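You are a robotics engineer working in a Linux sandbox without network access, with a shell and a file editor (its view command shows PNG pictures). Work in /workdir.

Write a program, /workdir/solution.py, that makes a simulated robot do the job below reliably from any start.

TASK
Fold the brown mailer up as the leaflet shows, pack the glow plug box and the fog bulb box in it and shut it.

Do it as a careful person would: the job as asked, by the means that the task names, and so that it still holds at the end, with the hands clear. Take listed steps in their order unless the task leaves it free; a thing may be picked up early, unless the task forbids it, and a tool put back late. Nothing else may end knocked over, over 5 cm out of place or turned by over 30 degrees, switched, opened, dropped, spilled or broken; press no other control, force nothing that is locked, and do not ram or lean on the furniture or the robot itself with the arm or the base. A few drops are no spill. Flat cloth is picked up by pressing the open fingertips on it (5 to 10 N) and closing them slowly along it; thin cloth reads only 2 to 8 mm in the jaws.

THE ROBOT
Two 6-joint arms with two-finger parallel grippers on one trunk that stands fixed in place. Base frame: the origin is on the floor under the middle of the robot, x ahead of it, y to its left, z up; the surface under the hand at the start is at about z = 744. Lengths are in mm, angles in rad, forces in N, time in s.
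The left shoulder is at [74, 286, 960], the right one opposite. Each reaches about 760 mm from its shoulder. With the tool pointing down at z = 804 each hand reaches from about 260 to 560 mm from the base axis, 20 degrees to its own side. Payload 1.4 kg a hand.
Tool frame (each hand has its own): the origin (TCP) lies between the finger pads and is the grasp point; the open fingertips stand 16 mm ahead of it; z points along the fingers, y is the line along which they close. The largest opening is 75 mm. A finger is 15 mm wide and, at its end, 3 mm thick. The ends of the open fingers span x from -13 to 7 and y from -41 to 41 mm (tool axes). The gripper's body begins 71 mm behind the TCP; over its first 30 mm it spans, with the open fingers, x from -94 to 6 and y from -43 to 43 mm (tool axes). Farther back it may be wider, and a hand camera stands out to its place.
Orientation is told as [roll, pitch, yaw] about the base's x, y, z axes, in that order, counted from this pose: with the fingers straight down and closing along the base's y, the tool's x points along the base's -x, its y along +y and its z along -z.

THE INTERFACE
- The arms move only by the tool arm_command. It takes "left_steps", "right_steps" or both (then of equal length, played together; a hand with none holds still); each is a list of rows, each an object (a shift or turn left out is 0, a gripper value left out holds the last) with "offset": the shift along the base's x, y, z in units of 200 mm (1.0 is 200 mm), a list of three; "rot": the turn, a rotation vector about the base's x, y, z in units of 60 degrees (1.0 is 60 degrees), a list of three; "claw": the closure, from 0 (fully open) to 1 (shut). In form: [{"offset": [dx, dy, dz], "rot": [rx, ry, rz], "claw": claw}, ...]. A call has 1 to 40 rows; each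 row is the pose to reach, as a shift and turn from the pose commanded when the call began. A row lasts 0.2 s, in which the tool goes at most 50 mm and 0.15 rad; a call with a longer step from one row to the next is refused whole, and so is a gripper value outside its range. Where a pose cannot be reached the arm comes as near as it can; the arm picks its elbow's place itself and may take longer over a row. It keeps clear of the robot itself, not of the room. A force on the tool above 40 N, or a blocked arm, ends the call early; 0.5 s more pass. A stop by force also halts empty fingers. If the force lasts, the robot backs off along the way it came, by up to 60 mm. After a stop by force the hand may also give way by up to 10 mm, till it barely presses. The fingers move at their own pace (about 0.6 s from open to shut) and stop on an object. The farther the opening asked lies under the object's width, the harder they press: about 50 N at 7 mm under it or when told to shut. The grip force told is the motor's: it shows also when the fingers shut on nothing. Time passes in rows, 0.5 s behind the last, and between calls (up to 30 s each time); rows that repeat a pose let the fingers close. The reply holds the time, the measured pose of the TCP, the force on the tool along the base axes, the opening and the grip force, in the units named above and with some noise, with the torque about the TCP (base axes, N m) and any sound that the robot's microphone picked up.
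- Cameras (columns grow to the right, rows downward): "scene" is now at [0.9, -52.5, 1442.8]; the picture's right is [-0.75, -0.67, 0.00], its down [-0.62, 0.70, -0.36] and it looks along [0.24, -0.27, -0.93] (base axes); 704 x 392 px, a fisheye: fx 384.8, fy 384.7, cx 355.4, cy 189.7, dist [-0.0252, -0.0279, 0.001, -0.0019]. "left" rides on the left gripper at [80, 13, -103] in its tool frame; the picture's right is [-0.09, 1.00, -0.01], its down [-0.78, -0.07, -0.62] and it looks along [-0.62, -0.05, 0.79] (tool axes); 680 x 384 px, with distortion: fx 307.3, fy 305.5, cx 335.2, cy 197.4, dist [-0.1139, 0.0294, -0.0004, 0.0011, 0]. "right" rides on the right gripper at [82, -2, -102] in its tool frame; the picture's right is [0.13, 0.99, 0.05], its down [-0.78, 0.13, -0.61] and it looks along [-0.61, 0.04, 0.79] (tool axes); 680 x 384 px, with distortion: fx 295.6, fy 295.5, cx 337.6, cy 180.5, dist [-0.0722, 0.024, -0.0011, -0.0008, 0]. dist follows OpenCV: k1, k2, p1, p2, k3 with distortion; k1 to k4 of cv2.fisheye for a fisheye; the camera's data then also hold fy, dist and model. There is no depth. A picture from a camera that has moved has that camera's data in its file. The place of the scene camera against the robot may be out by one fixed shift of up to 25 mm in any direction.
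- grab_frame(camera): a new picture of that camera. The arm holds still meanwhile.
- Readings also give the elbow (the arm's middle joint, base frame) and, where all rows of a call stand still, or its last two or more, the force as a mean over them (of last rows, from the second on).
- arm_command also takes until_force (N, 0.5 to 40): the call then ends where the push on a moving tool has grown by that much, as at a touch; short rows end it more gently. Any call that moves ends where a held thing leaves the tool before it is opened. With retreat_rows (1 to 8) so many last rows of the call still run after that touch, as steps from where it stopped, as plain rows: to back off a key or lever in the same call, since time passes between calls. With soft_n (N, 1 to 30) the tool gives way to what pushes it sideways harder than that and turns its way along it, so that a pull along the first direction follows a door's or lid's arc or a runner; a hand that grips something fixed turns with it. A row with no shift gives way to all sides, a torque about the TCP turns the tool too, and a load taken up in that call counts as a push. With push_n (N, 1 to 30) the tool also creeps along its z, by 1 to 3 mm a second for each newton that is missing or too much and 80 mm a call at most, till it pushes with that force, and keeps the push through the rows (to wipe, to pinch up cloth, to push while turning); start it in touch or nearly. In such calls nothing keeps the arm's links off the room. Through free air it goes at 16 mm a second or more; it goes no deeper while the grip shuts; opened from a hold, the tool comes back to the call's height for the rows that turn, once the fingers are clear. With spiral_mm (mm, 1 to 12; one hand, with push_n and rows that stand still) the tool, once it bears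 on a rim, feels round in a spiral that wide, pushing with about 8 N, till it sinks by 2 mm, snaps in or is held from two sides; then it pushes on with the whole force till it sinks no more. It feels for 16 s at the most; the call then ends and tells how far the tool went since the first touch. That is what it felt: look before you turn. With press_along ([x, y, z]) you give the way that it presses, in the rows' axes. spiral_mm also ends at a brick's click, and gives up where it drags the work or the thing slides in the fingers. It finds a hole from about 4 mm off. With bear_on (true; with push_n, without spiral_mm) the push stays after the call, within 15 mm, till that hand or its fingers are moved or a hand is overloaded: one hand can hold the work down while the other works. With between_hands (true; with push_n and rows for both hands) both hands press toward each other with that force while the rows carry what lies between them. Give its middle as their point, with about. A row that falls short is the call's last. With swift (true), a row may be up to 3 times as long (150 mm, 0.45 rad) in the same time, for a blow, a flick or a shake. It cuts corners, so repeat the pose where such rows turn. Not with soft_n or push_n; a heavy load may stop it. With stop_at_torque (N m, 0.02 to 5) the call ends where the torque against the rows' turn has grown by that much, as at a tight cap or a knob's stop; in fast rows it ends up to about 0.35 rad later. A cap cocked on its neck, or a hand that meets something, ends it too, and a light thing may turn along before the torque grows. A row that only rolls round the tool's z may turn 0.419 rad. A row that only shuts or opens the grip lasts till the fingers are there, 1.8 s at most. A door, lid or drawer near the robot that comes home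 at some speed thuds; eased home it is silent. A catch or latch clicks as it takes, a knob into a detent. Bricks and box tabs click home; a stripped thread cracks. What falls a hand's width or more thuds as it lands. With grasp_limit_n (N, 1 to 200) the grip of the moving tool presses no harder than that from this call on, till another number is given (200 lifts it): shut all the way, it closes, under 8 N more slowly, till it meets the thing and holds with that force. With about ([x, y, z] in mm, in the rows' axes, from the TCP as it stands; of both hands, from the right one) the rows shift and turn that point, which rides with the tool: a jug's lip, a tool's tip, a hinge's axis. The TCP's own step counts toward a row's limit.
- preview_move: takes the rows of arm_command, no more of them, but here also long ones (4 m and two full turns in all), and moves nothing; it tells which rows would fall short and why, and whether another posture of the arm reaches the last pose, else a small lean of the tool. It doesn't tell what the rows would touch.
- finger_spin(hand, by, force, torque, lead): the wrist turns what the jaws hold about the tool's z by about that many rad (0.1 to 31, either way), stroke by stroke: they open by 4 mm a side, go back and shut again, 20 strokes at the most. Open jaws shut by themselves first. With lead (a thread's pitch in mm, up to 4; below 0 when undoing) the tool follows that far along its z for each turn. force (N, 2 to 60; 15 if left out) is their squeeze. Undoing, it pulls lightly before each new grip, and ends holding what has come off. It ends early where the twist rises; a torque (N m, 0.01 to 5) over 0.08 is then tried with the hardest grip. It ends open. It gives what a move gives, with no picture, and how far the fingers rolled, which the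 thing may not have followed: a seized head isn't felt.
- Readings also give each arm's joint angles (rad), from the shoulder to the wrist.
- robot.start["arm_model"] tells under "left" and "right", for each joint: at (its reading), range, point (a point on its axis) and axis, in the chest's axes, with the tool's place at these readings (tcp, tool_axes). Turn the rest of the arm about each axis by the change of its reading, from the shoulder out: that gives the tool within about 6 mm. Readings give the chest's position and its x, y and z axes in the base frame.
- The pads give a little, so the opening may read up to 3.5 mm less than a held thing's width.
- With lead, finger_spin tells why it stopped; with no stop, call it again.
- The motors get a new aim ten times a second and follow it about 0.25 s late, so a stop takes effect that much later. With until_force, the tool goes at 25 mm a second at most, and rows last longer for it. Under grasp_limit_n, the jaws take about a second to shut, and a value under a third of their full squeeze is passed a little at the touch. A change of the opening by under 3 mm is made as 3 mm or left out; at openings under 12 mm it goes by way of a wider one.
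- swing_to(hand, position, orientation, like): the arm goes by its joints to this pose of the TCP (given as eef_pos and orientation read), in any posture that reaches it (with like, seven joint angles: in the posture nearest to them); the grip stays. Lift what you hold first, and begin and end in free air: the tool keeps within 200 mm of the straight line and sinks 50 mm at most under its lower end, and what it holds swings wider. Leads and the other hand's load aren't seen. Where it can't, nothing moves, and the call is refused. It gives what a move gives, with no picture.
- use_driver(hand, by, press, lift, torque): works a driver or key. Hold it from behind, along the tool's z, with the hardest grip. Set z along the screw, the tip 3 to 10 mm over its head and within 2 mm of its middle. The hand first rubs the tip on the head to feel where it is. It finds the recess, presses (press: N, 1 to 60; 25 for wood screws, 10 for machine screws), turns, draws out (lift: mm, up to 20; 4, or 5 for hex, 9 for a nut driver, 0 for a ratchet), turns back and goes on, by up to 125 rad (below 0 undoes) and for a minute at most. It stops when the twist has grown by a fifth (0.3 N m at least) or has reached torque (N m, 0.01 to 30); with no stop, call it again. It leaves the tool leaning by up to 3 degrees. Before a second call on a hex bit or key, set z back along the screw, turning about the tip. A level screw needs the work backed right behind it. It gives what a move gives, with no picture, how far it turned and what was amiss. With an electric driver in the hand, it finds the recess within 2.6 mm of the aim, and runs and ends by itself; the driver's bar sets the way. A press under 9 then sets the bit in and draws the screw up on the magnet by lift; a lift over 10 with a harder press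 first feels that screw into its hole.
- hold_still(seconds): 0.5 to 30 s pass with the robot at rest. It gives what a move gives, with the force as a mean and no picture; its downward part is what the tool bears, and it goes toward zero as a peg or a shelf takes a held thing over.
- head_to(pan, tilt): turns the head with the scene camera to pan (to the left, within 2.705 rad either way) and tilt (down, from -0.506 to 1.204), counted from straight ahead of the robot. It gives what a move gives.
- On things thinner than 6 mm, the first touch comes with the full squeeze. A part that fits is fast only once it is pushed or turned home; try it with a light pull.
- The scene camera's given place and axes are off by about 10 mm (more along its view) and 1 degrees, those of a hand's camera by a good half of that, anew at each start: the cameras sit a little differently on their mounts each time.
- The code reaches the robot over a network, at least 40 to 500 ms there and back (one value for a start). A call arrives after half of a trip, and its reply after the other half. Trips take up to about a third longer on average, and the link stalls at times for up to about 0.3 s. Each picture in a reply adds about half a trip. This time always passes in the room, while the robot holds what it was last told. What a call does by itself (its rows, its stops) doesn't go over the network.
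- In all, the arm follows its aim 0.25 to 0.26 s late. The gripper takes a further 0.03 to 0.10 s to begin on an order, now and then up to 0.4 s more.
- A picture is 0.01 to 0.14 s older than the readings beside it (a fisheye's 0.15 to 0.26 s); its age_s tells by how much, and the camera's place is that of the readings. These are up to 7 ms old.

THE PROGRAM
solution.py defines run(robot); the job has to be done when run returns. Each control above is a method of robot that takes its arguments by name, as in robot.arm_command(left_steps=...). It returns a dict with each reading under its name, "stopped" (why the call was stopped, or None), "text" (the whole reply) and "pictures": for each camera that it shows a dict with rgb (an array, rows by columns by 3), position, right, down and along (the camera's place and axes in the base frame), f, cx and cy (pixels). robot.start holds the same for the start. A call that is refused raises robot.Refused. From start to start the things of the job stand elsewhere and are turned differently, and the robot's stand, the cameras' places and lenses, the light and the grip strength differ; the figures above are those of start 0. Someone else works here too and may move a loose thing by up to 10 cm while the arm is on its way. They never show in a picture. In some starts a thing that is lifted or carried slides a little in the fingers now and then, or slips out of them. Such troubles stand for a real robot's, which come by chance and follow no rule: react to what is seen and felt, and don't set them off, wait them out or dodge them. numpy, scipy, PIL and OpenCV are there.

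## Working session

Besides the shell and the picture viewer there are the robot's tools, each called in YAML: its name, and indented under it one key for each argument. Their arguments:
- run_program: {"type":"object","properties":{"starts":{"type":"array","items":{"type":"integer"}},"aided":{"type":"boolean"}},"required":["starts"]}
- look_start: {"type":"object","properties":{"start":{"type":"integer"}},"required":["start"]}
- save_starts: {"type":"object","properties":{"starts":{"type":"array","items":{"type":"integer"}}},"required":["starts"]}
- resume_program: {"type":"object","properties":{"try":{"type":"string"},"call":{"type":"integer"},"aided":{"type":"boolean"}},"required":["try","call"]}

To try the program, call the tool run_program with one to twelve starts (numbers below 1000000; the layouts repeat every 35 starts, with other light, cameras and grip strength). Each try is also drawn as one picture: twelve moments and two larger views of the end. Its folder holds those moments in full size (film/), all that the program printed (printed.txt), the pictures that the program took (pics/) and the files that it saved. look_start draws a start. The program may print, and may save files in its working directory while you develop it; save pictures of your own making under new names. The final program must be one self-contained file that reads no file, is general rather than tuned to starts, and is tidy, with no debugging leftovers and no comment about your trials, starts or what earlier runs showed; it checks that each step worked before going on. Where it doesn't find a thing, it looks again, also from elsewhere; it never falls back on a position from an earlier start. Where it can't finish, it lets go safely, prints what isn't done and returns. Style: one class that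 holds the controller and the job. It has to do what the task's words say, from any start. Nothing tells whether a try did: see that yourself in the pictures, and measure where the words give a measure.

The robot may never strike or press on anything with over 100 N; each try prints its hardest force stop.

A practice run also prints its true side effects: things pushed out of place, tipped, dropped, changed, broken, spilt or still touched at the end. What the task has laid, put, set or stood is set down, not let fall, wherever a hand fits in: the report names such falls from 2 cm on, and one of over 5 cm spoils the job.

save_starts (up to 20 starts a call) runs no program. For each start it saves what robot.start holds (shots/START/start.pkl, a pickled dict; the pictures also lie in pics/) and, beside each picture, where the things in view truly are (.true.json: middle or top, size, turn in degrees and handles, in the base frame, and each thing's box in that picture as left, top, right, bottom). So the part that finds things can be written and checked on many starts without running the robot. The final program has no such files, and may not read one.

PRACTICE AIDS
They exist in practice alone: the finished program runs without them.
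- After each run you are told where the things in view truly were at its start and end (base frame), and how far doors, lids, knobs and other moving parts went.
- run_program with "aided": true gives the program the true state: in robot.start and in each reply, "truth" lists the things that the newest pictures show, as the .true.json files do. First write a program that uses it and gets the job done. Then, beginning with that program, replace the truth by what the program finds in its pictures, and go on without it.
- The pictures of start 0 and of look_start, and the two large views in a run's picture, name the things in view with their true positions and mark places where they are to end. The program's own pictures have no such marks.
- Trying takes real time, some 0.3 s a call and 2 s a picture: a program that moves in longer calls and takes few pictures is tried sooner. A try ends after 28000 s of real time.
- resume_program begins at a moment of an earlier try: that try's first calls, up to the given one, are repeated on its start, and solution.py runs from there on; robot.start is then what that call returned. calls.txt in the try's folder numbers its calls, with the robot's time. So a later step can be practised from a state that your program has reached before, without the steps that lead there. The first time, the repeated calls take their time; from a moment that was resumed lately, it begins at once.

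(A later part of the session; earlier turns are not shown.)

```bash
cd /workdir && cat src/a_head.py src/b_motion.py
```

```text
"""Folds a flat mailer up, packs the glow plug box and the fog bulb box in it and shuts it.

Lengths are in mm and angles in degrees, except for joints and rotation vectors (rad). A pose is a
4 x 4 matrix; a hand's pose is that of the middle between its fingertips. The mailer's frame lies on
the table under the middle of its floor, with x toward the lid and y to the left.
"""
import re
from contextlib import suppress
from functools import partial
from itertools import product

import cv2
import numpy as np
from scipy.ndimage import gaussian_filter1d, map_coordinates, median_filter
from scipy.optimize import least_squares
from scipy.spatial.transform import Rotation

inv = np.linalg.inv
norm = np.linalg.norm

# ---------------------------------------------------------------------------------------- the robot
SIDE = {'left': 1, 'right': -1}
OTHER = {'left': 'right', 'right': 'left'}
DOWN = np.diag([-1., 1., -1.])
TIP_AHEAD = 16.                           # from the TCP to the fingertips
WRIST_TO_TIP = np.array([44, 0, 182.3])
UPPER_ARM, FOREARM, FOREARM_BEND, WRIST_DROP = 264., np.hypot(245, 60), np.arctan2(60, 245), 74.
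JOINT_LOW = np.array([-2.58, -1.536, .035, -1.536, -1.536, -2.059])
JOINT_HIGH = np.array([2.58, 2.059, 3.054, 1.536, 1.536, 2.059])
JOINT_STIFFNESS = np.array([250, 280, 280, 14, 11, 10]) * 1e3    # N mm a rad
JOINT_LAG = np.array([0, 0, 0, .85, .85, .85])                   # rows
OPEN = 75.
MOST_ROWS = 40
TRIES = 5
BEAM_SHADOW = 225                         # nearer than this the robot hides the table from its head
HAND_BALLS = np.array([[84, 0, -128, 31], [-44, 0, -100, 64], [-44, 0, -182, 50]])   # camera, body, wrist
FINGER_CORNERS = np.array([[5.5, -38.7, 0], [5.5, 38.7, 0]])   # what a hand's camera sees foremost
# How far an arm's readings may be out: shift, turn, six joints, shift and turn of its camera.
ARM_DOUBT = np.r_[[6] * 3, [.012] * 3, .012, .006, .008, [.04] * 3, [6] * 3, [.01] * 3]

# --------------------------------------------------------------------------------------- the mailer
CARD = 3.                                 # thickness
# The left half of each panel on the flat blank: parent, hinge (axis across it, place), outline.
HALF_PANELS = {
    'floor': (None, None, [(-56.5, 0), (-56.5, 98), (56.5, 98), (56.5, 0)]),
    'front': ('floor', (0, -56.5), [(-98.5, 0), (-101.7, 7.8), (-109.5, 11), (-109.5, 95.5),
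                                    (-56.5, 95.5), (-56.5, 0)]),
    'back': ('floor', (0, 56.5), [(56.5, 0), (56.5, 95.5), (109.5, 95.5), (109.5, 0)]),
    'lid': ('back', (0, 109.5), [(109.5, 0), (109.5, 88), (220, 88), (220, 0)]),
    'flap': ('lid', (0, 220), [(220, 0), (220, 83.2), (249, 83.2), (257, 79.5), (263.5, 73),
                               (267, 64), (267, 0)]),
    'front ear': ('front', (1, 94.7), [(-108, 95), (-106, 123), (-92, 148.2), (-63.5, 148.2),
                                       (-59.5, 144), (-59.5, 95)]),
    'back ear': ('back', (1, 94.7), [(59.5, 95), (59.5, 144), (63.5, 148.2), (92, 148.2),
                                     (106, 123), (108, 95)]),
    'outer': ('floor', (1, 98), [(-58, 98), (-58, 151.5), (58, 151.5), (58, 98)]),
    'top': ('outer', (1, 151.5), [(-54, 151.5), (-53.7, 158), (53.7, 158), (54, 151.5)]),
    'inner': ('top', (1, 158), [(-53.7, 158), (-51, 209.7), (-40.5, 209.7), (-38.5, 212.5),
                                (-21, 212.5), (-19, 209.7), (19, 209.7), (21, 212.5), (38.5, 212.5),
                                (40.5, 209.7), (51, 209.7), (53.7, 158)]),
    'wing': ('lid', (1, 86.7), [(112.5, 87), (113.5, 95), (117, 102), (123.5, 110), (133, 117.3),
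                                (144, 124), (158, 131.5), (197.5, 131.5), (212.5, 87)]),
}
HUB = (50, 0, 0)                          # the flat blank turns in the least room about this point
WORK_WIDTH = 350                          # folding hands sweep the table this far to each side
LID_GRIP, WING_GRIP = (135, 70, 0), (166, 58, 4)
HANDLE = 'right front ear'                # the ear by which the front wall is raised
UPRIGHT = 87                              # the front wall's angle while a hand holds it
ROLLED = {'outer': 90, 'top': 84, 'inner': 96, 'front ear': 90, 'back ear': 90}     # a finished side's creases

# ---------------------------------------------------------------------------------------- the boxes
FOG, GLOW = 'fog bulb box', 'glow plug box'
BOX_HUE = {FOG: 54, GLOW: 223}
BOX_SIZE = {FOG: np.array([75., 38, 28]), GLOW: np.array([100., 45, 26])}     # give or take a tenth
BOX_PITCH = {FOG: 26, GLOW: 20}                                               # of the hand that holds it
BOX_GRIP = 12.                                                                # N
BOX_CORNERS = np.array([(x, y, z) for x in (-.5, .5) for y in (-.5, .5) for z in (0, 1)])


class Failure(Exception):
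    """A step could not be done."""


def require(condition, trouble):
    if not condition:
        raise Failure(trouble)


# ----------------------------------------------------------------------------------------- geometry
def turn(vector):
    return Rotation.from_rotvec(vector).as_matrix()


def pose(place=(0, 0, 0), axes=np.eye(3), point=(0, 0, 0)):
    """The pose with these axes that has its own point at the place."""
    result = np.eye(4)
    result[:3, :3] = axes
    result[:3, 3] = np.asarray(place, float) - axes @ np.asarray(point, float)
    return result


def from_vector(vector):
    return pose(vector[:3], turn(vector[3:6]))


def to_vector(frame):
    return np.r_[frame[:3, 3], Rotation.from_matrix(frame[:3, :3]).as_rotvec()]


def flat_pose(x, y, z, yaw):
    return pose((x, y, z), turn([0, 0, np.radians(yaw)]))


def yaw_of(frame):
    return np.degrees(np.arctan2(frame[1, 0], frame[0, 0]))


def carry(frame, points):
    return np.asarray(points, float) @ frame[:3, :3].T + frame[:3, 3]


def sin(angle):
    return np.sin(np.radians(angle))


def cos(angle):
    return np.cos(np.radians(angle))


def aim(yaw=0., tilt=0., toward=0.):
    """A hand's axes: pointing down, turned by yaw, then tilted to point toward a bearing."""
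    lean = np.radians(tilt) * np.array([sin(toward), -cos(toward), 0])
    return turn(lean) @ turn([0, 0, np.radians(yaw)]) @ DOWN


def pitched(axes, pitch):
    """These axes swung to point farther ahead."""
    return turn([0, -np.radians(pitch), 0]) @ axes


def between(start, end, share):
    twist = Rotation.from_matrix(end[:3, :3] @ start[:3, :3].T).as_rotvec()
    return pose(start[:3, 3] + share * (end - start)[:3, 3], turn(share * twist) @ start[:3, :3])


def joints_for(hand, tip):
    """The joint angles for a pose, and their least room to a limit (below 0 if out of reach)."""
    axes = tip[:3, :3]
    wrist = tip[:3, 3] - axes @ WRIST_TO_TIP - [60, 300 * SIDE[hand], 960]
    bearing = np.arctan2(wrist[1], wrist[0])
    pitch, sway, roll = Rotation.from_matrix(turn([0, 0, -bearing]) @ axes @ DOWN).as_euler('YXZ')
    out = np.hypot(wrist[0], wrist[1]) - 20 + WRIST_DROP * np.sin(pitch)
    up = wrist[2] + WRIST_DROP * np.cos(pitch)
    stretch = (out ** 2 + up ** 2 - UPPER_ARM ** 2 - FOREARM ** 2) / (2 * UPPER_ARM * FOREARM)
    bend = np.arccos(np.clip(stretch, -1, 1))
    shoulder = np.arctan2(out, up) - np.arctan2(FOREARM * np.sin(bend), UPPER_ARM + FOREARM * np.cos(bend))
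    elbow = bend + FOREARM_BEND
    joints = np.array([bearing, shoulder, elbow, pitch + np.pi - shoulder - elbow, sway, roll])
    room = min((joints - JOINT_LOW).min(), (JOINT_HIGH - joints).min(), bend - .15 - max(stretch - 1, 0))
    return joints, room


def pose_for(hand, joints):
    bearing, shoulder, elbow, wrist, sway, roll = joints
    pitch, forearm = shoulder + elbow + wrist - np.pi, shoulder + elbow - FOREARM_BEND
    out = 20 + UPPER_ARM * np.sin(shoulder) + FOREARM * np.sin(forearm) - WRIST_DROP * np.sin(pitch)
    up = UPPER_ARM * np.cos(shoulder) + FOREARM * np.cos(forearm) - WRIST_DROP * np.cos(pitch)
    axes = turn([0, 0, bearing]) @ Rotation.from_euler('YXZ', [pitch, sway, roll]).as_matrix() @ DOWN
    place = (60 + out * np.cos(bearing), 300 * SIDE[hand] + out * np.sin(bearing), 960 + up)
    return pose(place, axes, -WRIST_TO_TIP)


def row_lengths(hand, track):
    """The steps between rows of joint angles, as shares of what a row may do."""
    tools = [pose_for(hand, row[:6]) @ pose((0, 0, -TIP_AHEAD)) for row in track]
    steps = np.array([to_vector(inv(a) @ b) for a, b in zip(tools, tools[1:])])
    return np.maximum(norm(steps[:, :3], axis=1) / 48, norm(steps[:, 3:], axis=1) / .148)


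def with_lead(hand, track):
    """The poses and openings to order. The wrist's joints are slower than the arm's, so they are sent ahead."""
    for share in (1, .7, .4, .2, 0):
        joints = track[:, :6] + share * JOINT_LAG * np.gradient(track[:, :6], axis=0)
        joints[0] = track[0, :6]
        if row_lengths(hand, joints).max() <= 1:
            break
    return [(pose_for(hand, row), opening) for row, opening in zip(joints[1:], track[1:, 6])]


def beam_room(tip):
    """How much nearer the robot lets a hand at this pose come to the beam that carries the arms."""
    x, _, z = carry(tip, HAND_BALLS[:, :3]).T
    return min(np.hypot(np.maximum(x - 156, 0), np.maximum(abs(z - 890) - 30, 0)) - HAND_BALLS[:, 3]) - 26


def whole_panels():
    """name -> (parent, point on the hinge, axis that folds it up, outline running clockwise)"""
    panels = {}
    for name, (parent, hinge, half) in HALF_PANELS.items():
        left = np.array(half, float)
        right = left[::-1] * [1, -1]
        across, place = hinge or (0, 1)
        if across == 0:
            panels[name] = (parent, np.array([place, 0, CARD / 2]), np.array([0, -np.sign(place), 0]),
                            np.vstack([left, right[1:-1]]))
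            continue
        for side, sign in SIDE.items():
            panels[f'{side} {name}'] = (parent if parent in panels else f'{side} {parent}',
                                        np.array([0, sign * place, CARD / 2]), np.array([sign, 0, 0]),
                                        left if sign > 0 else right)
    return panels


PANELS = whole_panels()
CREASES = list(PANELS)[1:]
SLABS = {name: np.array([(x, y, z) for x, y in panel[3] for z in (0, CARD)]) for name, panel in PANELS.items()}
# For the mailer's x, y, yaw and creases: what moves it by about a pixel, and how far it may be from what is expected.
STATE_NUDGE = np.array([1.5, 1.5, .6] + [{'back': .5, 'lid': .7, 'outer': 1}.get(name.split()[-1], 2.5) for name in CREASES])
STATE_DOUBT = np.array([60, 60, 30] + [20] * len(CREASES))
SURPRISE = 30                             # so many pixels outweigh an expectation


def panel_poses(folds):
    """Where the points of each panel of the flat blank get to when the creases are at these angles."""
    poses = {None: np.eye(4)}
    for name, (parent, point, axis, _) in PANELS.items():
        poses[name] = poses[parent] @ pose(point, turn(np.radians(folds.get(name, 0)) * axis), point)
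    return poses


def on_panel(name, point, *angles):
    """Where a point of a (left) panel is with the creases from the floor out to it at these angles."""
    chain = [name if name in PANELS else 'left ' + name]
    while PANELS[chain[0]][0] != 'floor':
        chain.insert(0, PANELS[chain[0]][0])
    return carry(panel_poses(dict(zip(chain, angles)))[chain[-1]], point)


def blank_rim(step=4.):
    """Points along the flat blank's upper edge and the outward direction at each."""
    outlines = [panel[3].astype(np.float32) for panel in PANELS.values()]
    rim = []
    for outline in outlines:
        for a, b in zip(outline, np.roll(outline, -1, 0)):
            count = int(norm(b - a) / step)
            out = np.array([a[1] - b[1], b[0] - a[0]]) / norm(b - a)
            for point in a + np.outer((np.arange(count) + .5) / max(count, 1), b - a):
                if all(cv2.pointPolygonTest(other, tuple(point + 5 * out), True) < -3 for other in outlines):
                    rim.append([*point, CARD, *out, 0])
    return np.hsplit(np.array(rim), 2)


RIM, RIM_OUT = blank_rim()


# ----------------------------------------------------------------------------------------- pictures
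def stated_camera(picture):
    axes = np.array([picture['right'], picture['down'], picture['along']]).T
    u, _, v = np.linalg.svd(axes)
    return pose(picture['position'], u @ v)


def project(picture, camera, points):
    """Pixels of points; NaN for those far outside the lens's field."""
    seen = carry(inv(camera), points)
    depth = np.where(np.hypot(seen[..., 0], seen[..., 1]) < 1.9 * seen[..., 2], seen[..., 2], np.nan)
    x, y, k = seen[..., 0] / depth, seen[..., 1] / depth, picture['dist']
    r2 = x * x + y * y + 1e-18
    if picture['model'] == 'fisheye':
        angle = np.arctan(np.sqrt(r2))
        scale = angle * np.polyval([*k[::-1], 1], angle ** 2) / np.sqrt(r2)
        x, y = x * scale, y * scale
    else:
        scale = np.polyval([k[4], k[1], k[0], 1], r2)
        x, y = (x * scale + 2 * k[2] * x * y + k[3] * (r2 + 2 * x * x),
                y * scale + 2 * k[3] * x * y + k[2] * (r2 + 2 * y * y))
    return np.stack([picture['f'] * x + picture['cx'], picture['fy'] * y + picture['cy']], -1)


def sample(image, pixels):
    pixels = np.nan_to_num(pixels, nan=-9.)
    return map_coordinates(image, [pixels[..., 1], pixels[..., 0]], order=1, cval=np.nan)


def warmth_and_light(picture):
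    """Per pixel, how far the colour leans from blue toward brown and yellow, and how bright it is."""
    rgb = cv2.GaussianBlur(picture['rgb'].astype(np.float32), (0, 0), .8)
    return np.log((rgb[..., 0] + .5 * rgb[..., 1] + 12) / (1.5 * rgb[..., 2] + 12)), rgb.mean(2)


def register_on_blank(picture, camera, reach=70):
    """Moves a camera (in the mailer's frame) till the flat blank's edge lies as in its picture.

    Gives the camera and the number of edge points that agree."""
    warmth, light = warmth_and_light(picture)
    inside, outside = (project(picture, camera, RIM + way * RIM_OUT) for way in (-25, 40))
    values = np.array([[sample(image, pixels) for image in (warmth, light)] for pixels in (inside, outside)])
    on, off = (part[:, np.isfinite(part[0])] for part in values)
    if on.shape[1] < 60:
        return camera, 0
    card = np.median(on[:, on[1] > .7 * np.percentile(on[1], 85)], 1)
    off = off[:, (off[1] > .35 * card[1]) & (off[0] < card[0] - .12)]
    if off.shape[1] < 20:
        return camera, 0
    table = np.median(off, 1)
    dark = cv2.morphologyEx(np.uint8(light < .55 * table[1]), cv2.MORPH_OPEN, np.ones((9, 9)))
    hidden = cv2.dilate(dark, np.ones((5, 5))) > 0
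    coarse = np.where(hidden, np.nan, 20. * (warmth > (card[0] + table[0]) / 2) * (light > .5 * card[1]))
    fine = np.where(hidden, np.nan, picture['rgb'] @ np.array([1, .3, -.6]))
    doubt, change = np.array([15, 15, 15, .08, .08, .08]), np.zeros(6)
    for span in [s for s in (70, 50, 35, 25, 15, 10, 6, 4, 3, 3) if s <= reach]:
        rough = span > 6
        view = camera @ from_vector(change * doubt)
< truncated lines 314-316 >
...[-along[:, 1], along[:, 0]] / norm(along, axis=1)[:, None]
        steps = np.arange(-span - 4, span + 4.01, 1 if rough else .25)
        profiles = sample(coarse if rough else fine, pixels[:, None] + steps[:, None] * out[:, None])
        drop = np.nan_to_num(-gaussian_filter1d(profiles, 2 if rough else 3, order=1, truncate=2.5))
        drop[:, abs(steps) > span] = 0
        offset = steps[(drop * np.exp(-.5 * rough * (steps / span) ** 2)).argmax(1)]
        found = (drop.max(1) > 1.5) & (abs(offset) < span)
        slopes = np.array([((project(picture, view @ from_vector(1e-3 * doubt * unit), RIM) - pixels) * out)
                           .sum(1)[found] / 1e-3 for unit in np.eye(6)]).T
        step, misses = robust_step(np.nan_to_num(slopes), offset[found], change, max(span / 6, .5), 6 if rough else 1)
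        change += step
    return camera @ from_vector(change * doubt), int((abs(misses) < 1).sum())


def robust_step(slopes, offsets, change, scale, redundancy=1.):
    """One step of a fit that ignores stray offsets and draws the change toward zero."""
    step = np.zeros(len(change))
    for width in (3, 3, 3, 1, 1, 1, 1, 1):
        weighted = slopes.T / (1 + ((offsets - slopes @ step) / (scale * width)) ** 2) / (scale ** 2 * redundancy)
        step = np.linalg.solve(weighted @ slopes + np.eye(len(change)), weighted @ offsets - change)
    return step, offsets - slopes @ step


def strongest_line(x, y, nearest, farthest):
    """Slope and offset of the line x(y) that most of the points lie on, and the stretch of y that they cover."""
    slopes, offsets = np.linspace(-.5, .5, 101), np.arange(nearest, farthest, 2)
    votes = np.array([np.convolve(np.histogram(x - slope * y, offsets)[0], [1, 2, 1], 'same') for slope in slopes])
    row, column = np.unravel_index(votes.argmax(), votes.shape)
    line = slopes[row], offsets[column] + 1
    return line, np.percentile([0, *y[abs(np.polyval(line, y) - x) < 4]], (3, 97))


def find_fingertip(brightest, near):
    """The foremost pixel of the dark finger near a pixel; the fingers point up in the picture."""
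    size, zoom = 80, 4
    patch = cv2.getRectSubPix(brightest, (size, size), tuple(near))
    patch = cv2.resize(patch, None, fx=zoom, fy=zoom, interpolation=cv2.INTER_CUBIC)
    dark = np.uint8(patch < (np.percentile(patch, 2) + np.percentile(patch, 55)) / 2)
    labels = cv2.connectedComponents(cv2.morphologyEx(dark, cv2.MORPH_OPEN, np.ones((5, 5))))[1]
    rows, columns = np.nonzero(labels == 1 + np.bincount(labels[-1], minlength=2)[1:].argmax())
    tip = np.array([columns[rows < rows.min() + zoom].mean(), rows.min() - .5])
    return near + (tip + .5) / zoom - size / 2


def colour_patches(picture, hue):
    """The convex outlines of the patches that have a hue and more colour than card has."""
    rgb = picture['rgb'].astype(np.float32) + 6
    grey = np.ptp(rgb, axis=2) < .2 * rgb.max(2)
    rgb /= np.median((rgb / rgb.mean(2, keepdims=True))[grey], 0)
    hues, strength, light = cv2.split(cv2.cvtColor(cv2.GaussianBlur(rgb, (0, 0), .6), cv2.COLOR_RGB2HSV))
    strength *= (abs(hues - hue) < 17) & (light > 60)
    patches = []
    for least in (.34, .54):
        coloured = strength > least
        labels = cv2.connectedComponents(cv2.dilate(np.uint8(coloured), np.ones((5, 5))))[1]
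        for label in np.flatnonzero(np.bincount(labels[coloured]) > 60):
            core = coloured & (labels == label)
            level = max(least - .04, .55 * np.percentile(strength[core], 70))
            fine = np.uint8(cv2.resize(strength * (labels == label), None, fx=3, fy=3) > level)
            fine = cv2.morphologyEx(fine, cv2.MORPH_OPEN, np.ones((5, 5)))
            if abs(np.median(hues[core]) - hue) < 13 and fine.any():
                patches.append((cv2.convexHull(cv2.findNonZero(fine))[:, 0] - 1) / 3)
    return patches


def fit_box(picture, camera, patch, guess, size, doubt):
    """The pose and size of the box whose outline is the patch's, and by how many pixels they differ.

    The doubt tells how far shift, turn and scale may be from the guess."""
    ways = np.array([cos(np.arange(0, 360, 10)), sin(np.arange(0, 360, 10))])
    extent, farthest = (patch @ ways).max(0) + .6, patch[(patch @ ways).argmax(0)]
    whole = ((farthest > 2) & (farthest < np.array(picture['rgb'].shape[1::-1]) - 3)).all(1)

    def unpack(x):
        return guess @ from_vector(x[:6] * doubt[:6]), size * (1 + x[6] * doubt[6])

    def misses(x):
        box, scaled = unpack(x)
        miss = (project(picture, camera, carry(box, BOX_CORNERS * scaled)) @ ways).max(0) - extent
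        return np.r_[x, np.nan_to_num(np.where(whole, miss, np.minimum(miss, 0)), nan=99.) / 2]

    fit = least_squares(misses, np.zeros(7), loss='soft_l1', max_nfev=30)
    return *unpack(fit.x), 2 * np.sqrt(np.mean(fit.fun ** 2))


def on_level(picture, camera, pixel, height):
    """The point of a level plane that shows at a pixel."""
    def point(slopes):
        return carry(camera, (*slopes, 1))

    def miss(slopes):
        return np.nan_to_num(project(picture, camera, point(slopes)) - pixel, nan=999.)

    ray = point(least_squares(miss, (0, 0), max_nfev=20).x) - camera[:3, 3]
    return camera[:3, 3] + ray * (height - camera[2, 3]) / min(ray[2], -.01)


class MailerJob:
    """The controller of the two arms and the job that they do."""

    def __init__(self, robot):
        self.robot = robot
        self.reading = robot.start
        self.arm_error = {hand: np.zeros(len(ARM_DOUBT)) for hand in SIDE}
        self.mount = {hand: inv(self.read_pose(hand)) @ stated_camera(robot.start['pictures'][hand])
                      for hand in SIDE}
        self.ordered = {hand: self.read_pose(hand) for hand in SIDE}
        self.opening = {hand: OPEN for hand in SIDE}
        self.mailer = pose((400, 0, 742))     # till it is seen, a frame over the table to move the hands in
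        self.folds = {}                       # the angles of the creases that have been bent
        self.seen_folds = {}                  # as they were at the last look
        self.locked = {}                      # those of them that the side walls hold fast
        self.boxes = {}                       # pose and size of each
        self.packers = {}                     # the hand that looks after each box
        self.clicks = 0
        self.grip_pitch = 0.
        self.scene_camera = self.backdrop = self.edge = self.leaflet = None

    # ------------------------------------------------------------------------------------- motion
    def read_pose(self, hand):
        axes = Rotation.from_euler('xyz', self.reading[hand + '_orientation']).as_matrix() @ DOWN
        return pose(self.reading[hand + '_eef_pos'], axes, (0, 0, -TIP_AHEAD))

    def width(self, hand):
        return self.reading[hand + '_gripper_width']

    def is_laden(self, hand):
        """Whether something as thick as a box keeps the jaws apart."""
        return self.opening[hand] == 0 and self.width(hand) > 20

    @staticmethod
    def corrected(hand, read, error):
        """Where a hand truly is when it reads this pose."""
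        tip = pose_for(hand, joints_for(hand, read)[0] + error[6:12])
        return pose(tip[:3, 3] + error[:3], turn(error[3:6]) @ tip[:3, :3])

    def as_read(self, hand, tip):
        """What a hand reads when it is at this pose in the mailer's frame, and its joints' room."""
        error, tip = self.arm_error[hand], self.mailer @ tip
        joints, room = joints_for(hand, pose(tip[:3, 3] - error[:3], turn(-error[3:6]) @ tip[:3, :3]))
        read = pose_for(hand, joints - error[6:12])
        return read, min(room + .06, joints_for(hand, read)[1])

    def where(self, hand):
        """The hand's pose in the mailer's frame."""
        return inv(self.mailer) @ self.corrected(hand, self.read_pose(hand), self.arm_error[hand])

    def goal(self, hand):
        """The pose last ordered, in the mailer's frame."""
        return inv(self.mailer) @ self.corrected(hand, self.ordered[hand], self.arm_error[hand])

    def within_reach(self, hand, tip, point=(0, 0, 0), room=.03):
        """The pose, leaning about its point as far as the robot's beam and the wrist's range demand."""
        place = carry(tip, point)
        for _ in range(40):
            if beam_room(self.as_read(hand, tip)[0]) > 0:
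                break
            tip = pose(place, turn(.015 * self.mailer[1, :3]) @ tip[:3, :3], point)
        out = place - carry(inv(self.mailer), (60, 300 * SIDE[hand], 0))
        for tilt in range(50):
            leaning = pose(place, aim(0, tilt, np.degrees(np.arctan2(out[1], out[0]))) @ DOWN @ tip[:3, :3], point)
            if self.as_read(hand, leaning)[1] > room:
                return leaning
        return tip

    def station(self, hand, place, axes, opening=0., finger=0, force=None, lowest=True):
        """What to order for a fingertip (-1, 1 or 0 for the middle) to be at a place and push with a force.

        With lowest, the place's height is that of the tip's lowest corner. The joints are springs,
        so the force comes from ordering them beyond the place."""
        point = np.array([-1.5, finger * opening / 2, 0])
        faces = (0, 3 * finger) if finger else (-opening / 2 - 3, opening / 2 + 3)
        tip = self.within_reach(hand, pose(place, axes, point), point, .05)
        tip[2, 3] -= lowest * min(tip[2, :3] @ (x, y, 0) for x in (-8, 8) for y in faces)
        if force is None:
            return tip, opening
        joints = joints_for(hand, self.mailer @ tip)[0]
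        places = np.array([carry(pose_for(hand, joints + nudge), point) for nudge in 1e-4 * np.eye(7, 6)])
        torques = (places[:6] - places[6]) / 1e-4 @ self.mailer[:3, :3] @ force
        return inv(self.mailer) @ pose_for(hand, joints + torques / JOINT_STIFFNESS), opening

    def sided(self, hand, place, axes, opening=0., finger=0, force=None, lowest=True):
        """A station told as for the left hand; the right hand gets its mirror image."""
        flip = np.diag([1, SIDE[hand], 1])
        return self.station(hand, flip @ place, flip @ axes @ flip, opening, finger * SIDE[hand],
                            None if force is None else flip @ force, lowest)

    def move(self, paths, pace=40., rest=0, **options):
        """Plays a path for each named hand, all in step, and tells whether they ran to their ends.

        A path is a list of stations in the mailer's frame: poses, or pairs of pose and opening.
        A row goes pace mm at most and turns in proportion; rest rows of standing still follow."""
        swing = .035 + pace / 450
        rows = {hand: [(self.goal(hand), self.opening[hand])] for hand in paths}
        for stations in zip(*paths.values()):
            legs, count = {}, 1
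            for hand, station in zip(paths, stations):
                start, was = rows[hand][-1]
                end, opening = station if isinstance(station, tuple) else (station, was)
                step = to_vector(inv(start) @ end)
                count = max(count, int(np.ceil(max(norm(step[:3]) / pace, norm(step[3:]) / swing) - 1e-6)))
                legs[hand] = start, end, was, opening
            for hand, (start, end, was, opening) in legs.items():
                rows[hand] += [(between(start, end, share), was + share * (opening - was))
                               for share in np.arange(1, count + 1) / count]
        tracks = {hand: self.track(hand, path + path[-1:] * (rest + 1)) for hand, path in rows.items()}
        for _ in range(5):
            long = np.flatnonzero(np.max([row_lengths(hand, track) for hand, track in tracks.items()], 0) > 1)
            tracks = {hand: np.insert(track, long + 1, (track[long] + track[long + 1]) / 2, 0) for hand, track in tracks.items()}
        return self.play({hand: with_lead(hand, track) for hand, track in tracks.items()}, options)

    def track(self, hand, path):
        """The joint angles and the opening for each row of a path."""
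        reads = [self.ordered[hand]] + [self.as_read(hand, self.within_reach(hand, tip))[0] for tip, _ in path[1:]]
        return np.array([[*joints_for(hand, read)[0], opening] for read, (_, opening) in zip(reads, path)])

    def play(self, rows, options):
        """Sends rows to the arms. Card that springs out of the jaws ends a call, which is then taken up again."""
        length = len(next(iter(rows.values())))
        if length > MOST_ROWS:
            return all(self.play({hand: path[first:first + MOST_ROWS] for hand, path in rows.items()}, options)
                       for first in range(0, length, MOST_ROWS))
        meant = {hand: rows.get(hand, [(self.ordered[hand], self.opening[hand])] * length) for hand in SIDE}
        steps, loads = {}, {hand: self.width(hand) for hand in rows if self.is_laden(hand)}
        for hand, path in rows.items():
            start = self.ordered[hand]
            steps[hand + '_steps'] = [
                {'offset': ((read - start)[:3, 3] - TIP_AHEAD * (read - start)[:3, 2]).dot(1 / 200).tolist(),
                 'rot': (to_vector(read @ inv(start))[3:] / np.radians(60)).tolist(),
                 'claw': float(np.clip(1 - opening / OPEN, 0, 1))} for read, opening in path]
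        self.reading = self.robot.arm_command(**steps, **options)
        self.clicks += self.reading['text'].count('click')
        stopped = self.reading['stopped'] or ''
        for hand, path in rows.items():
            self.ordered[hand], self.opening[hand] = path[-1]
        short = [hand for hand in SIDE if stopped or f'{hand} hand out of reach' in self.reading['text']]
        self.ordered.update({hand: self.read_pose(hand) for hand in short})
        require(all(self.width(hand) > width - 6 for hand, width in loads.items()), 'a box has slipped out of the jaws')
        if 'left the tool' not in stopped:
            return not short
        row = min(int(re.search(r'\d+', stopped)[0]), length) - 1
        return self.play({hand: [(between(self.ordered[hand], path[row][0], share), path[row][1])
                                 for share in (1 / 3, 2 / 3)] + path[row:] for hand, path in meant.items()}, options)

    def shift(self, hand, by, **options):
        return self.move({hand: [pose(by) @ self.goal(hand)]}, **options)

    def settle(self, hand):
        """Makes up for what the joints' friction has kept a free hand short of its goal."""
        miss = (self.goal(hand) - self.where(hand))[:3, 3]
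        if norm(miss) > 1.5:
            self.shift(hand, miss, rest=1)

    def in_room(self, place, axes):
        """A pose given in the robot's base frame, in the mailer's frame."""
        return inv(self.mailer) @ pose(place, axes)

    def park(self, *hands):
        """Takes hands out of the head camera's view of the table."""
        self.move({hand: [(self.in_room((230, 400 * SIDE[hand], 960), aim(30 * SIDE[hand])), OPEN)]
                   for hand in hands or SIDE}, grasp_limit_n=200)
```

```bash
cd /workdir && cat src/e_fold.py
```

```text
    # ------------------------------------------------------------------------ ways to handle card
    def require_card(self, hand, part, layers=1):
        require(self.width(hand) > (layers - .6) * CARD, f'the {hand} hand has missed the {part}')

    def hold_down(self, hand, spot, axes, force=24., over=110):
        """Presses shut fingers on a spot of the mailer."""
        self.move({hand: [self.sided(hand, (*spot, z), axes) for z in (over, 25)]})
        self.move({hand: [self.sided(hand, (*spot, CARD), axes, force=(0, 0, -push)) for push in (0, 3, force)]}, pace=10)

    def withdraw(self, *hands, over=110):
        """Takes the load off hands, lifts them and brings them to their sides of the mailer."""
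        eased = {hand: self.where(hand) for hand in hands}
        self.move({hand: [eased[hand], pose((0, 0, max(over - eased[hand][2, 3], 1))) @ eased[hand],
                          self.in_room((330, 290 * SIDE[hand], self.mailer[2, 3] + 150), aim(0, 10, 0))]
                   for hand in hands}, pace=35)

    def lift_edge(self, hand, way, pushes, pitches, opening):
        """Sets the outer fingertip on the table beside an edge, and takes the edge along a way by friction."""
        def at(place, force=None, pitch=pitches[0]):
            return self.sided(hand, place, pitched(aim(0, 6, -90), pitch), opening, 1, force)

        beside = way[0] + (0, 8, 0)
        self.move({hand: [at(beside + (0, 0, z)) for z in (80, 15)]})
        self.move({hand: [at(beside), at(beside, (0, 0, -4))]}, pace=8, rest=1)
        self.move({hand: [at(way[0], (0, -7, -4)), at(way[0], (0, -5, -3))]}, pace=8)
        self.move({hand: list(map(at, way, pushes, pitches))[1:]}, pace=8)

    # ------------------------------------------------------------------------ front and back wall
    def reach_for_ear(self, pitch):
        """Holds the blank down with the left hand, and gets the right hand's jaws round the front ear."""
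        self.hold_down('left', (-22, 60), aim(-105, 20, -110))
        self.look_again()
        front = self.angle('front')
        if self.angle(HANDLE) < 38 and front < 12:
            self.raise_ear()
        else:
            self.grip_pitch = front + pitch
            tip = self.by_ear(front, 60)[0]
            self.move({'right': [(pose(by) @ tip, 60) for by in ((-10, -60, 90), (-10, -20, 55), (0, -20, 0))]}, pace=25)
            self.move({'right': [self.by_ear(front, 24)]}, pace=6)

    def raise_ear(self):
        def under(angle, depth, push):
            place = on_panel('front ear', (-84, 148.2, 0), 0, angle) - (0, 0, depth)
            return self.sided('right', place, aim(0, 15, -90), min(60, 105 - angle), 1, (0, -push * cos(angle), 0))

        angles = np.arange(0, 61, 10)
        way = [on_panel('front ear', (-80, 148.2, 0), 0, angle) for angle in angles]
        self.lift_edge('right', way, -4.5 * np.c_[0 * angles, cos(angles), sin(angles)], 0 * angles, 60)
        self.move({'right': [self.sided('right', place, aim(0, 10, -90), 60, 1) for place in ((-80, 135, 52), (-84, 156, 30), (-84, 156, 6))]
                   + [under(angle, max(15, angle - 58), 2) for angle in (22, 35, 50, 65, 80)]}, pace=10)
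        self.folds[HANDLE] = 45

    def grip_ear(self, angle, pitch):
        self.move({'right': [(self.goal('right'), 24)]})
        self.grip_pitch = angle + pitch
        self.move({'right': [self.by_ear(angle, 24)] * 2 + [self.by_ear(angle)]}, pace=15, rest=1)
        self.require_card('right', HANDLE)

    def release_ear(self, angle):
        self.move({'right': [self.by_ear(angle), self.by_ear(angle, 24)]}, pace=10)
        self.move({'right': [(pose(by) @ self.goal('right'), 60) for by in ((0, -14, 0), (-10, -14, 55))]}, pace=20)
        self.folds[HANDLE] = 51

    def raise_front(self):
        """The wall's crease is too stiff to lift it by its edge, so an ear serves as a handle."""
        self.reach_for_ear(37)
        for start, end, rest in ((0, 50, 22), (21, 71, 36), (35, 85, 45))[np.digitize(self.angle('front'), (12, 28)):]:
            self.grip_ear(start, 37)
            self.move({'right': [self.by_ear(angle, pull=2) for angle in np.linspace(start, end, 9)]}, pace=10)
            self.move({'right': [self.by_ear(angle) for angle in np.linspace(end, rest, 5)]}, pace=10)
            self.folds['front'] = rest - 5
        self.release_ear(42)
        self.withdraw(*SIDE)
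        self.look()
        require(self.angle('front') > 27, 'the front wall does not stay up')

    def by_ear(self, angle, opening=0., pull=0.):
        """The right hand's station at the front ear, with the front wall at an angle to the table."""
        return self.sided('right', on_panel('front', (-80, 96, 17), angle), aim(0, self.grip_pitch - angle, 0), opening,
                          force=(pull * sin(angle), 0, pull * cos(angle)))

    def under_flap(self, angle, bend=0., push=0., off=(0, 0, 0)):
        """The left hand's station with its lower finger under the side of the tuck flap."""
        axes = aim(0, 62, -90)
        place = on_panel('flap', (236, 83, -8 * sin(angle + bend)), angle, bend) + 22 * axes[:, 2] + off
        return self.sided('left', place, axes, OPEN, 1, push * np.array([-sin(angle), 0, cos(angle)]))

    def raise_back(self):
        """Rocks the blank up by its ear to get a finger under the tuck flap, then lifts lid and back wall."""
        start, lying = max(self.angle('back') - 4, 6), self.angle('back') < 8
        if lying:
            self.reach_for_ear(4)
            self.grip_ear(self.angle('front') + 3, 4)
            self.withdraw('left')
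            self.look_again()
        self.move({'left': [self.under_flap(start, off=(0, 34, z)) for z in (70, 0)]}, pace=30)
        if lying:
            self.move({'right': [self.by_ear(self.grip_pitch - drop) for drop in (18, 28, 36)]}, pace=10)
        self.move({'left': [self.under_flap(start)]}, pace=15)
        if lying:
            self.release_ear(self.grip_pitch - 18)
        self.hold_down('right', (-12, 25), aim(-85, 24, -25), 20)
        self.move({'left': [self.under_flap(angle, min(12, angle - 5), 1.5) for angle in np.linspace(start + 4, 80, 15)]}, pace=16)
        self.move({'left': [self.under_flap(*both) for both in ((70, 8), (60, 5), (50, 2), (40, 0), (32, 0))]
                   + [self.under_flap(32, off=(0, 70, 0))]}, pace=12)
        self.folds['back'] = 35
        self.withdraw('left', over=150)
        self.withdraw('right')
        self.look()
        require(self.angle('back') > 24, 'the back wall does not stay up')

    def by_wall(self, hand, angle, opening=0., up=0.):
        """A hand's station astride the front wall on its own side, clear of a side wall that hangs half rolled."""
        depth, y = (39, 54) if hand + ' top' in self.folds.keys() - self.locked else (27, 60)
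        steep = max(angle, 56)
        axes = pitched(aim(-90, 22, -90), (90 - steep) * (1 - up / 110))
        place = on_panel('front', (-56.5 - depth, y, CARD / 2), angle) - (0, 0, 4)
        place += (53 - depth) / 2 * sin(steep - angle) * np.array([-sin(steep), 0, -cos(steep)])
        place[2] = max(place[2] - opening / 2 * cos(steep), 7)
        return self.sided(hand, place + (-min(up, 45) * cos(steep), 0, up), axes, opening)

    def grip_front(self, hand):
        """Takes hold of the front wall, sets it upright and draws the mailer square with it."""
        now = self.angle('front')
        wide = np.interp(now, (60, 85), (46, 32))
        self.move({hand: [self.by_wall(hand, now, wide, up) for up in (110, 45)]})
        self.move({hand: [self.by_wall(hand, now, opening) for opening in (wide, 30, 17, 17)]
                   + [self.by_wall(hand, max(now, 56))]}, pace=14, rest=1)
        self.require_card(hand, 'front wall')
        self.turn_front(hand, max(now, 56), UPRIGHT + 1)
        self.mailer = self.workplace(425, 0)
        self.move({hand: [self.by_wall(hand, UPRIGHT + 1)]}, pace=12)
        self.look_again(front=UPRIGHT)

    def turn_front(self, hand, start, end):
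        self.move({hand: [self.by_wall(hand, angle) for angle in np.linspace(start, end, 4)]}, pace=10)
        self.folds['front'] = end

    def release_front(self, hand, stays_up):
        """Lets go of the front wall; one that nothing else holds up is eased back first."""
        if not stays_up:
            self.turn_front(hand, UPRIGHT, 56)
            self.folds['front'] = 45
        self.move({hand: [self.by_wall(hand, self.angle('front'), 32 if stays_up else 40, up) for up in (0, 0, 45, 70)]}, pace=16)
        self.withdraw(hand)

    def behind_flap(self, hand, angle, bend=0., push=0., out=0.):
        """A hand's station with its shut fingers lying behind the side of the tuck flap."""
        axes = aim(0, 66, -90)
        thick = np.interp(angle + bend, (0, 90, 150), (8, 8, 5))
        place = on_panel('flap', (236, 83 + out, -thick), angle, bend) + 22 * axes[:, 2]
        return self.sided(hand, place + (0, 0, np.interp(angle, (80, 120), (0, 8))), axes,
                          force=push * np.array([-sin(angle), 0, cos(angle)]))

    def set_back(self):
        """Bends the back wall far over, so that it springs back to about upright."""
        self.hold_down('right', (-5, 146), aim(0, 32, -75))
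        self.look_again()
        start = self.angle('back') - 12
        self.move({'left': [self.behind_flap('left', start, out=out) for out in (90, 0)]}, pace=30)
        for _ in range(5):
            self.move({'left': [self.behind_flap('left', angle, min(14, (angle - start) / 3), 1.5)
                                for angle in np.linspace(start, 139, 14)]}, pace=20)
            self.move({'left': [self.behind_flap('left', angle, (angle - 70) / 5) for angle in np.linspace(135, 68, 9)]}, pace=12)
            start = 68
        self.folds['back'] = 82
        self.shift('left', (0, 90, 0), pace=25)
        self.withdraw(*SIDE)
        self.look()
        require(self.angle('back') > 75, 'the back wall does not stay upright')

    def nudge_back(self, hand):
        start = min(self.angle('back') - 10, 70)
        self.move({hand: [self.behind_flap(hand, start, out=out) for out in (90, 0)]}, pace=30)
        self.move({hand: [self.behind_flap(hand, angle) for angle in (70, 80, 90, 96, 90, 85, 80, 75, 70)]}, pace=8)
        self.move({hand: [self.behind_flap(hand, 70, out=90)]})
        self.folds['back'] = 82

    def lean_lid(self, hand):
        """Bends the lid back while the back wall is held, which takes its wings out of the side walls' way."""
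        self.move({hand: [self.behind_flap(hand, 110, out=out) for out in (90, 0)]}, pace=30)
        self.move({hand: [self.behind_flap(hand, angle) for angle in (95, 67, 85, 102)]}, pace=12)
        self.move({hand: [self.behind_flap(hand, 102, out=100)]})
        self.folds['lid'] = -13

    # ---------------------------------------------------------------------------- ears and sides
    def fold_ear(self, hand, wall):
        """Bends an ear far over with shut fingers, so that it springs back to about square."""
        def behind(angle, push=0., up=0., gap=0.):
            point = (72, 134, -7) if wall == 'back' else (-75, 134, -7 - gap)
            place, ahead = (on_panel(wall + ' ear', point, self.folds[wall], angle + more) for more in (0, 1))
            yaw = np.interp(angle, (0, 120), (0, 48))
            axes = aim(yaw, 48, yaw - 90) if wall == 'back' else pitched(aim(0, 20, -90), min(.75 * yaw, 26))
            return self.sided(hand, place - up * axes[:, 2], axes, force=push * (ahead - place) / norm(ahead - place))

        ear = f'{hand} {wall} ear'
        start, end = self.angle(ear) - 20, 184 if wall == 'back' else 156
        self.folds['back'] = min(self.folds['back'], 72)
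        self.move({hand: [behind(start, up=up, gap=20) for up in (110, 50)]})
        self.move({hand: [behind(start, gap=20)] + [behind(angle, 1.5) for angle in np.linspace(start + 10, end, 14)]}, pace=10)
        self.move({hand: [behind(angle) for angle in np.linspace(end - 6, 62, 12)]}, pace=10)
        self.folds[ear] = 90
        self.move({hand: [behind(62, up=80)]})

    def rock_mailer(self, hand, angle):
        """Lifts the side of the mailer that is away from the hand that holds it."""
        edge = (0, 200 * SIDE[hand], 0)
        self.move({hand: [pose(edge, turn([-SIDE[hand] * np.radians(angle), 0, 0]), edge) @ self.goal(hand)]}, pace=10)

    def by_side(self, hand, y, z, lean, opening=0., push=(0, 0)):
        """A hand's station with its inner fingertip in the plane across the side wall."""
        axes = aim(0, lean, -90) @ DOWN @ aim(0, np.interp(lean, (25, 50), (26, 0)))
        return self.sided(hand, (-6, y, z), axes, opening, -1, (0, *push))

    def under_side(self, hand, angle, push=0., out=0.):
        """A hand's station with shut fingers on the outside of the unrolled side wall."""
        _, y, z = on_panel('outer', (0, 186 + out, -4), angle)
        return self.by_side(hand, y, z, np.interp(angle, (30, 90), (52, 25)), push=(-push * sin(angle), push * cos(angle)))

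    def raise_side(self, hand):
        """Gets a finger under a side wall, raises it and lets it spring back halfway."""
        self.move({hand: [self.by_side(hand, 235, z, 52) for z in (70, 20)]})
        self.rock_mailer(OTHER[hand], 7)
        self.move({hand: [self.by_side(hand, y, 8, 52) for y in (228, 188)]}, pace=12)
        self.rock_mailer(OTHER[hand], -7)
        self.move({hand: [self.under_side(hand, angle, 1) for angle in range(10, 91, 10)]}, pace=14)
        self.move({hand: [self.under_side(hand, angle) for angle in (70, 50, 25)] + [self.under_side(hand, 25, out=60)]}, pace=20)
        self.folds[hand + ' outer'] = 40

    def fold_ears(self, hand):
        """Folds in both ears of a side, and raises the side wall beside them halfway."""
        self.grip_front(OTHER[hand])
        for wall in ('back', 'front'):
            if self.angle(f'{hand} {wall} ear') < 84:
                self.fold_ear(hand, wall)
        self.withdraw(hand)
        self.look_again(front=UPRIGHT)
        require(self.angle(hand + ' back ear', hand + ' front ear') > 80, f'the {hand} ears do not stay in')
        if self.angle(hand + ' outer') < 30:
            self.raise_side(hand)
            self.withdraw(hand)
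        self.release_front(OTHER[hand], False)
        self.look()
        require(self.angle(hand + ' outer') > 27, f'the {hand} wall does not stay up')

    def stand_side(self, hand):
        """Sets the outer half of a side wall upright, and tells how far the inner half is bent over already."""
        bent = self.angle(hand + ' top') + self.angle(hand + ' inner')
        if bent < 50:
            self.move({hand: [self.under_side(hand, angle, out=out) for angle, out in ((35, 70), (22, 60), (22, 0))]})
            self.move({hand: [self.under_side(hand, angle, 1) for angle in range(30, 91, 10)]}, pace=14)
            return 20

        def astride(angle, out=0., opening=47.):
            _, y, z = on_panel('outer', (0, 166 + out, 39), angle)
            return self.by_side(hand, y, z, min(120 - angle, 64), opening)

        start = min(self.angle(hand + ' outer'), 90)
        self.move({hand: [astride(start, out, 62) for out in (70, 30, 0)]}, pace=25)
        self.move({hand: [astride(angle) for angle in np.linspace(start, 90, 6)]}, pace=10)
        return 95

    def roll_side(self, hand):
        """Rolls the inner half of a side wall over the ears, and squeezes the two halves together down at the tabs."""
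        way = []
        for angle in range(self.stand_side(hand), 141, 15):
            y, z = 94 - 35 * sin(angle) + 5 * cos(angle), 57 + 35 * cos(angle) + 4 * sin(angle)
            lean = np.interp(angle, (0, 60, 110, 140), (25, 18, 15, 8))
            outer = np.interp(angle, (0, 50, 100, 130), (100, 110, 110, 101))
            way.append(self.by_side(hand, min(y, 63), z, lean, (outer - min(y, 63)) / cos(lean), (0, -2 * sin(angle))))
        self.move({hand: way}, pace=8)
        self.clicks *= self.angle(hand + ' top') + self.angle(hand + ' inner') > 150
        self.move({hand: [self.by_side(hand, y, 7, 0, 101 - y) for y in (63, 63, 63, 70, 77, 84)]
                   + [self.by_side(hand, 95, 7, 0)]}, pace=8, rest=1)
        self.folds.update({hand + ' outer': 55, hand + ' top': 40, hand + ' inner': 65})     # unless the tabs take

    def lock_side(self, hand):
        """Leans the squeezing jaws, which drives the inner half down, till its tabs have clicked into the floor and sit home."""
        for _ in range(4):
            clicked = self.clicks > 1
            self.move({hand: [self.by_side(hand, y, 7, -lean, push=(0, -12)) for y, lean in ((95, 0), (95, 0), (110, 7), (115, 26), (115, 26))]}, pace=6)
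            self.move({hand: [self.by_side(hand, y, 7, -lean, opening)
                              for y, lean, opening in ((100, 16, 22), (92, 10, 26), (91, 0, 24), (95, 0, 0))]}, pace=12, rest=2)
            if clicked:
                break
        self.move({hand: [self.by_side(hand, y, z, 0, opening)
                          for y, z, opening in ((78, 8, 34), (78, 12, 34), (45, 30, OPEN), (45, 95, OPEN))]}, pace=20)
        self.withdraw(hand)
        require(self.clicks > 1, f'the tabs of the {hand} wall do not click home')
        locked = {f'{hand} {name}': angle for name, angle in ROLLED.items()}
        self.look(**locked)
        self.locked.update(locked, **{'front': 89, 'back': 91} if self.locked else {})

    def by_ears(self, hand, place, opening=0., push=0.):
        """A hand's station astride the gap between the two ears on its side."""
        axes = aim(0, 36, 0)
        return self.sided(hand, place + TIP_AHEAD * axes[:, 2], axes, opening, force=(0, 0, -push))

    def pinch_ears(self, hand, grip):
        """Draws both ears of a side down, which sets front and back wall upright, and keeps hold of them."""
        self.move({hand: [self.by_side(hand, 200, 130, 25)] + [self.by_ears(hand, (-3, 95, z), 28) for z in (105, 65)]})
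        self.move({hand: [self.by_ears(hand, (-3, 95, 28), 28)]}, pace=14, rest=1)
        self.settle(hand)
        self.move({hand: [(self.goal(hand), 0)]}, rest=7, grasp_limit_n=grip)
        self.require_card(hand, 'ears')
        self.move({hand: [self.by_ears(hand, (-4, 95, 15), push=16)]}, pace=6, rest=2)
        self.move({hand: [self.by_ears(hand, (-4, 95, 15), push=6)]}, rest=2, grasp_limit_n=200)

    def release_ears(self, hand):
        self.move({hand: [self.by_ears(hand, (-3, 95, z), 28) for z in (21, 21, 21, 65, 105)]
                   + [self.by_side(hand, 200, 130, 25, 28)]}, pace=25)

    def roll_left_side(self):
        """The first side wall only goes over its ears while the other hand keeps front and back wall upright."""
        self.grip_front('left')
        for grip in (12, 20, 30):
            if grip > 12:
                self.release_ears('right')
                self.withdraw('right')
            self.nudge_back('right')
            self.look_again(front=UPRIGHT)
            self.pinch_ears('right', grip)
            self.look_again(front=UPRIGHT)
            if self.angle('back') > 86:
                break
        self.release_front('left', True)
        self.lean_lid('left')
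        self.look_again(front=UPRIGHT)
        self.roll_side('left')
        self.release_ears('right')
        self.lock_side('left')

    def roll_right_side(self):
        self.grip_front('left')
        self.roll_side('right')
        self.release_front('left', True)
        self.lock_side('right')
```

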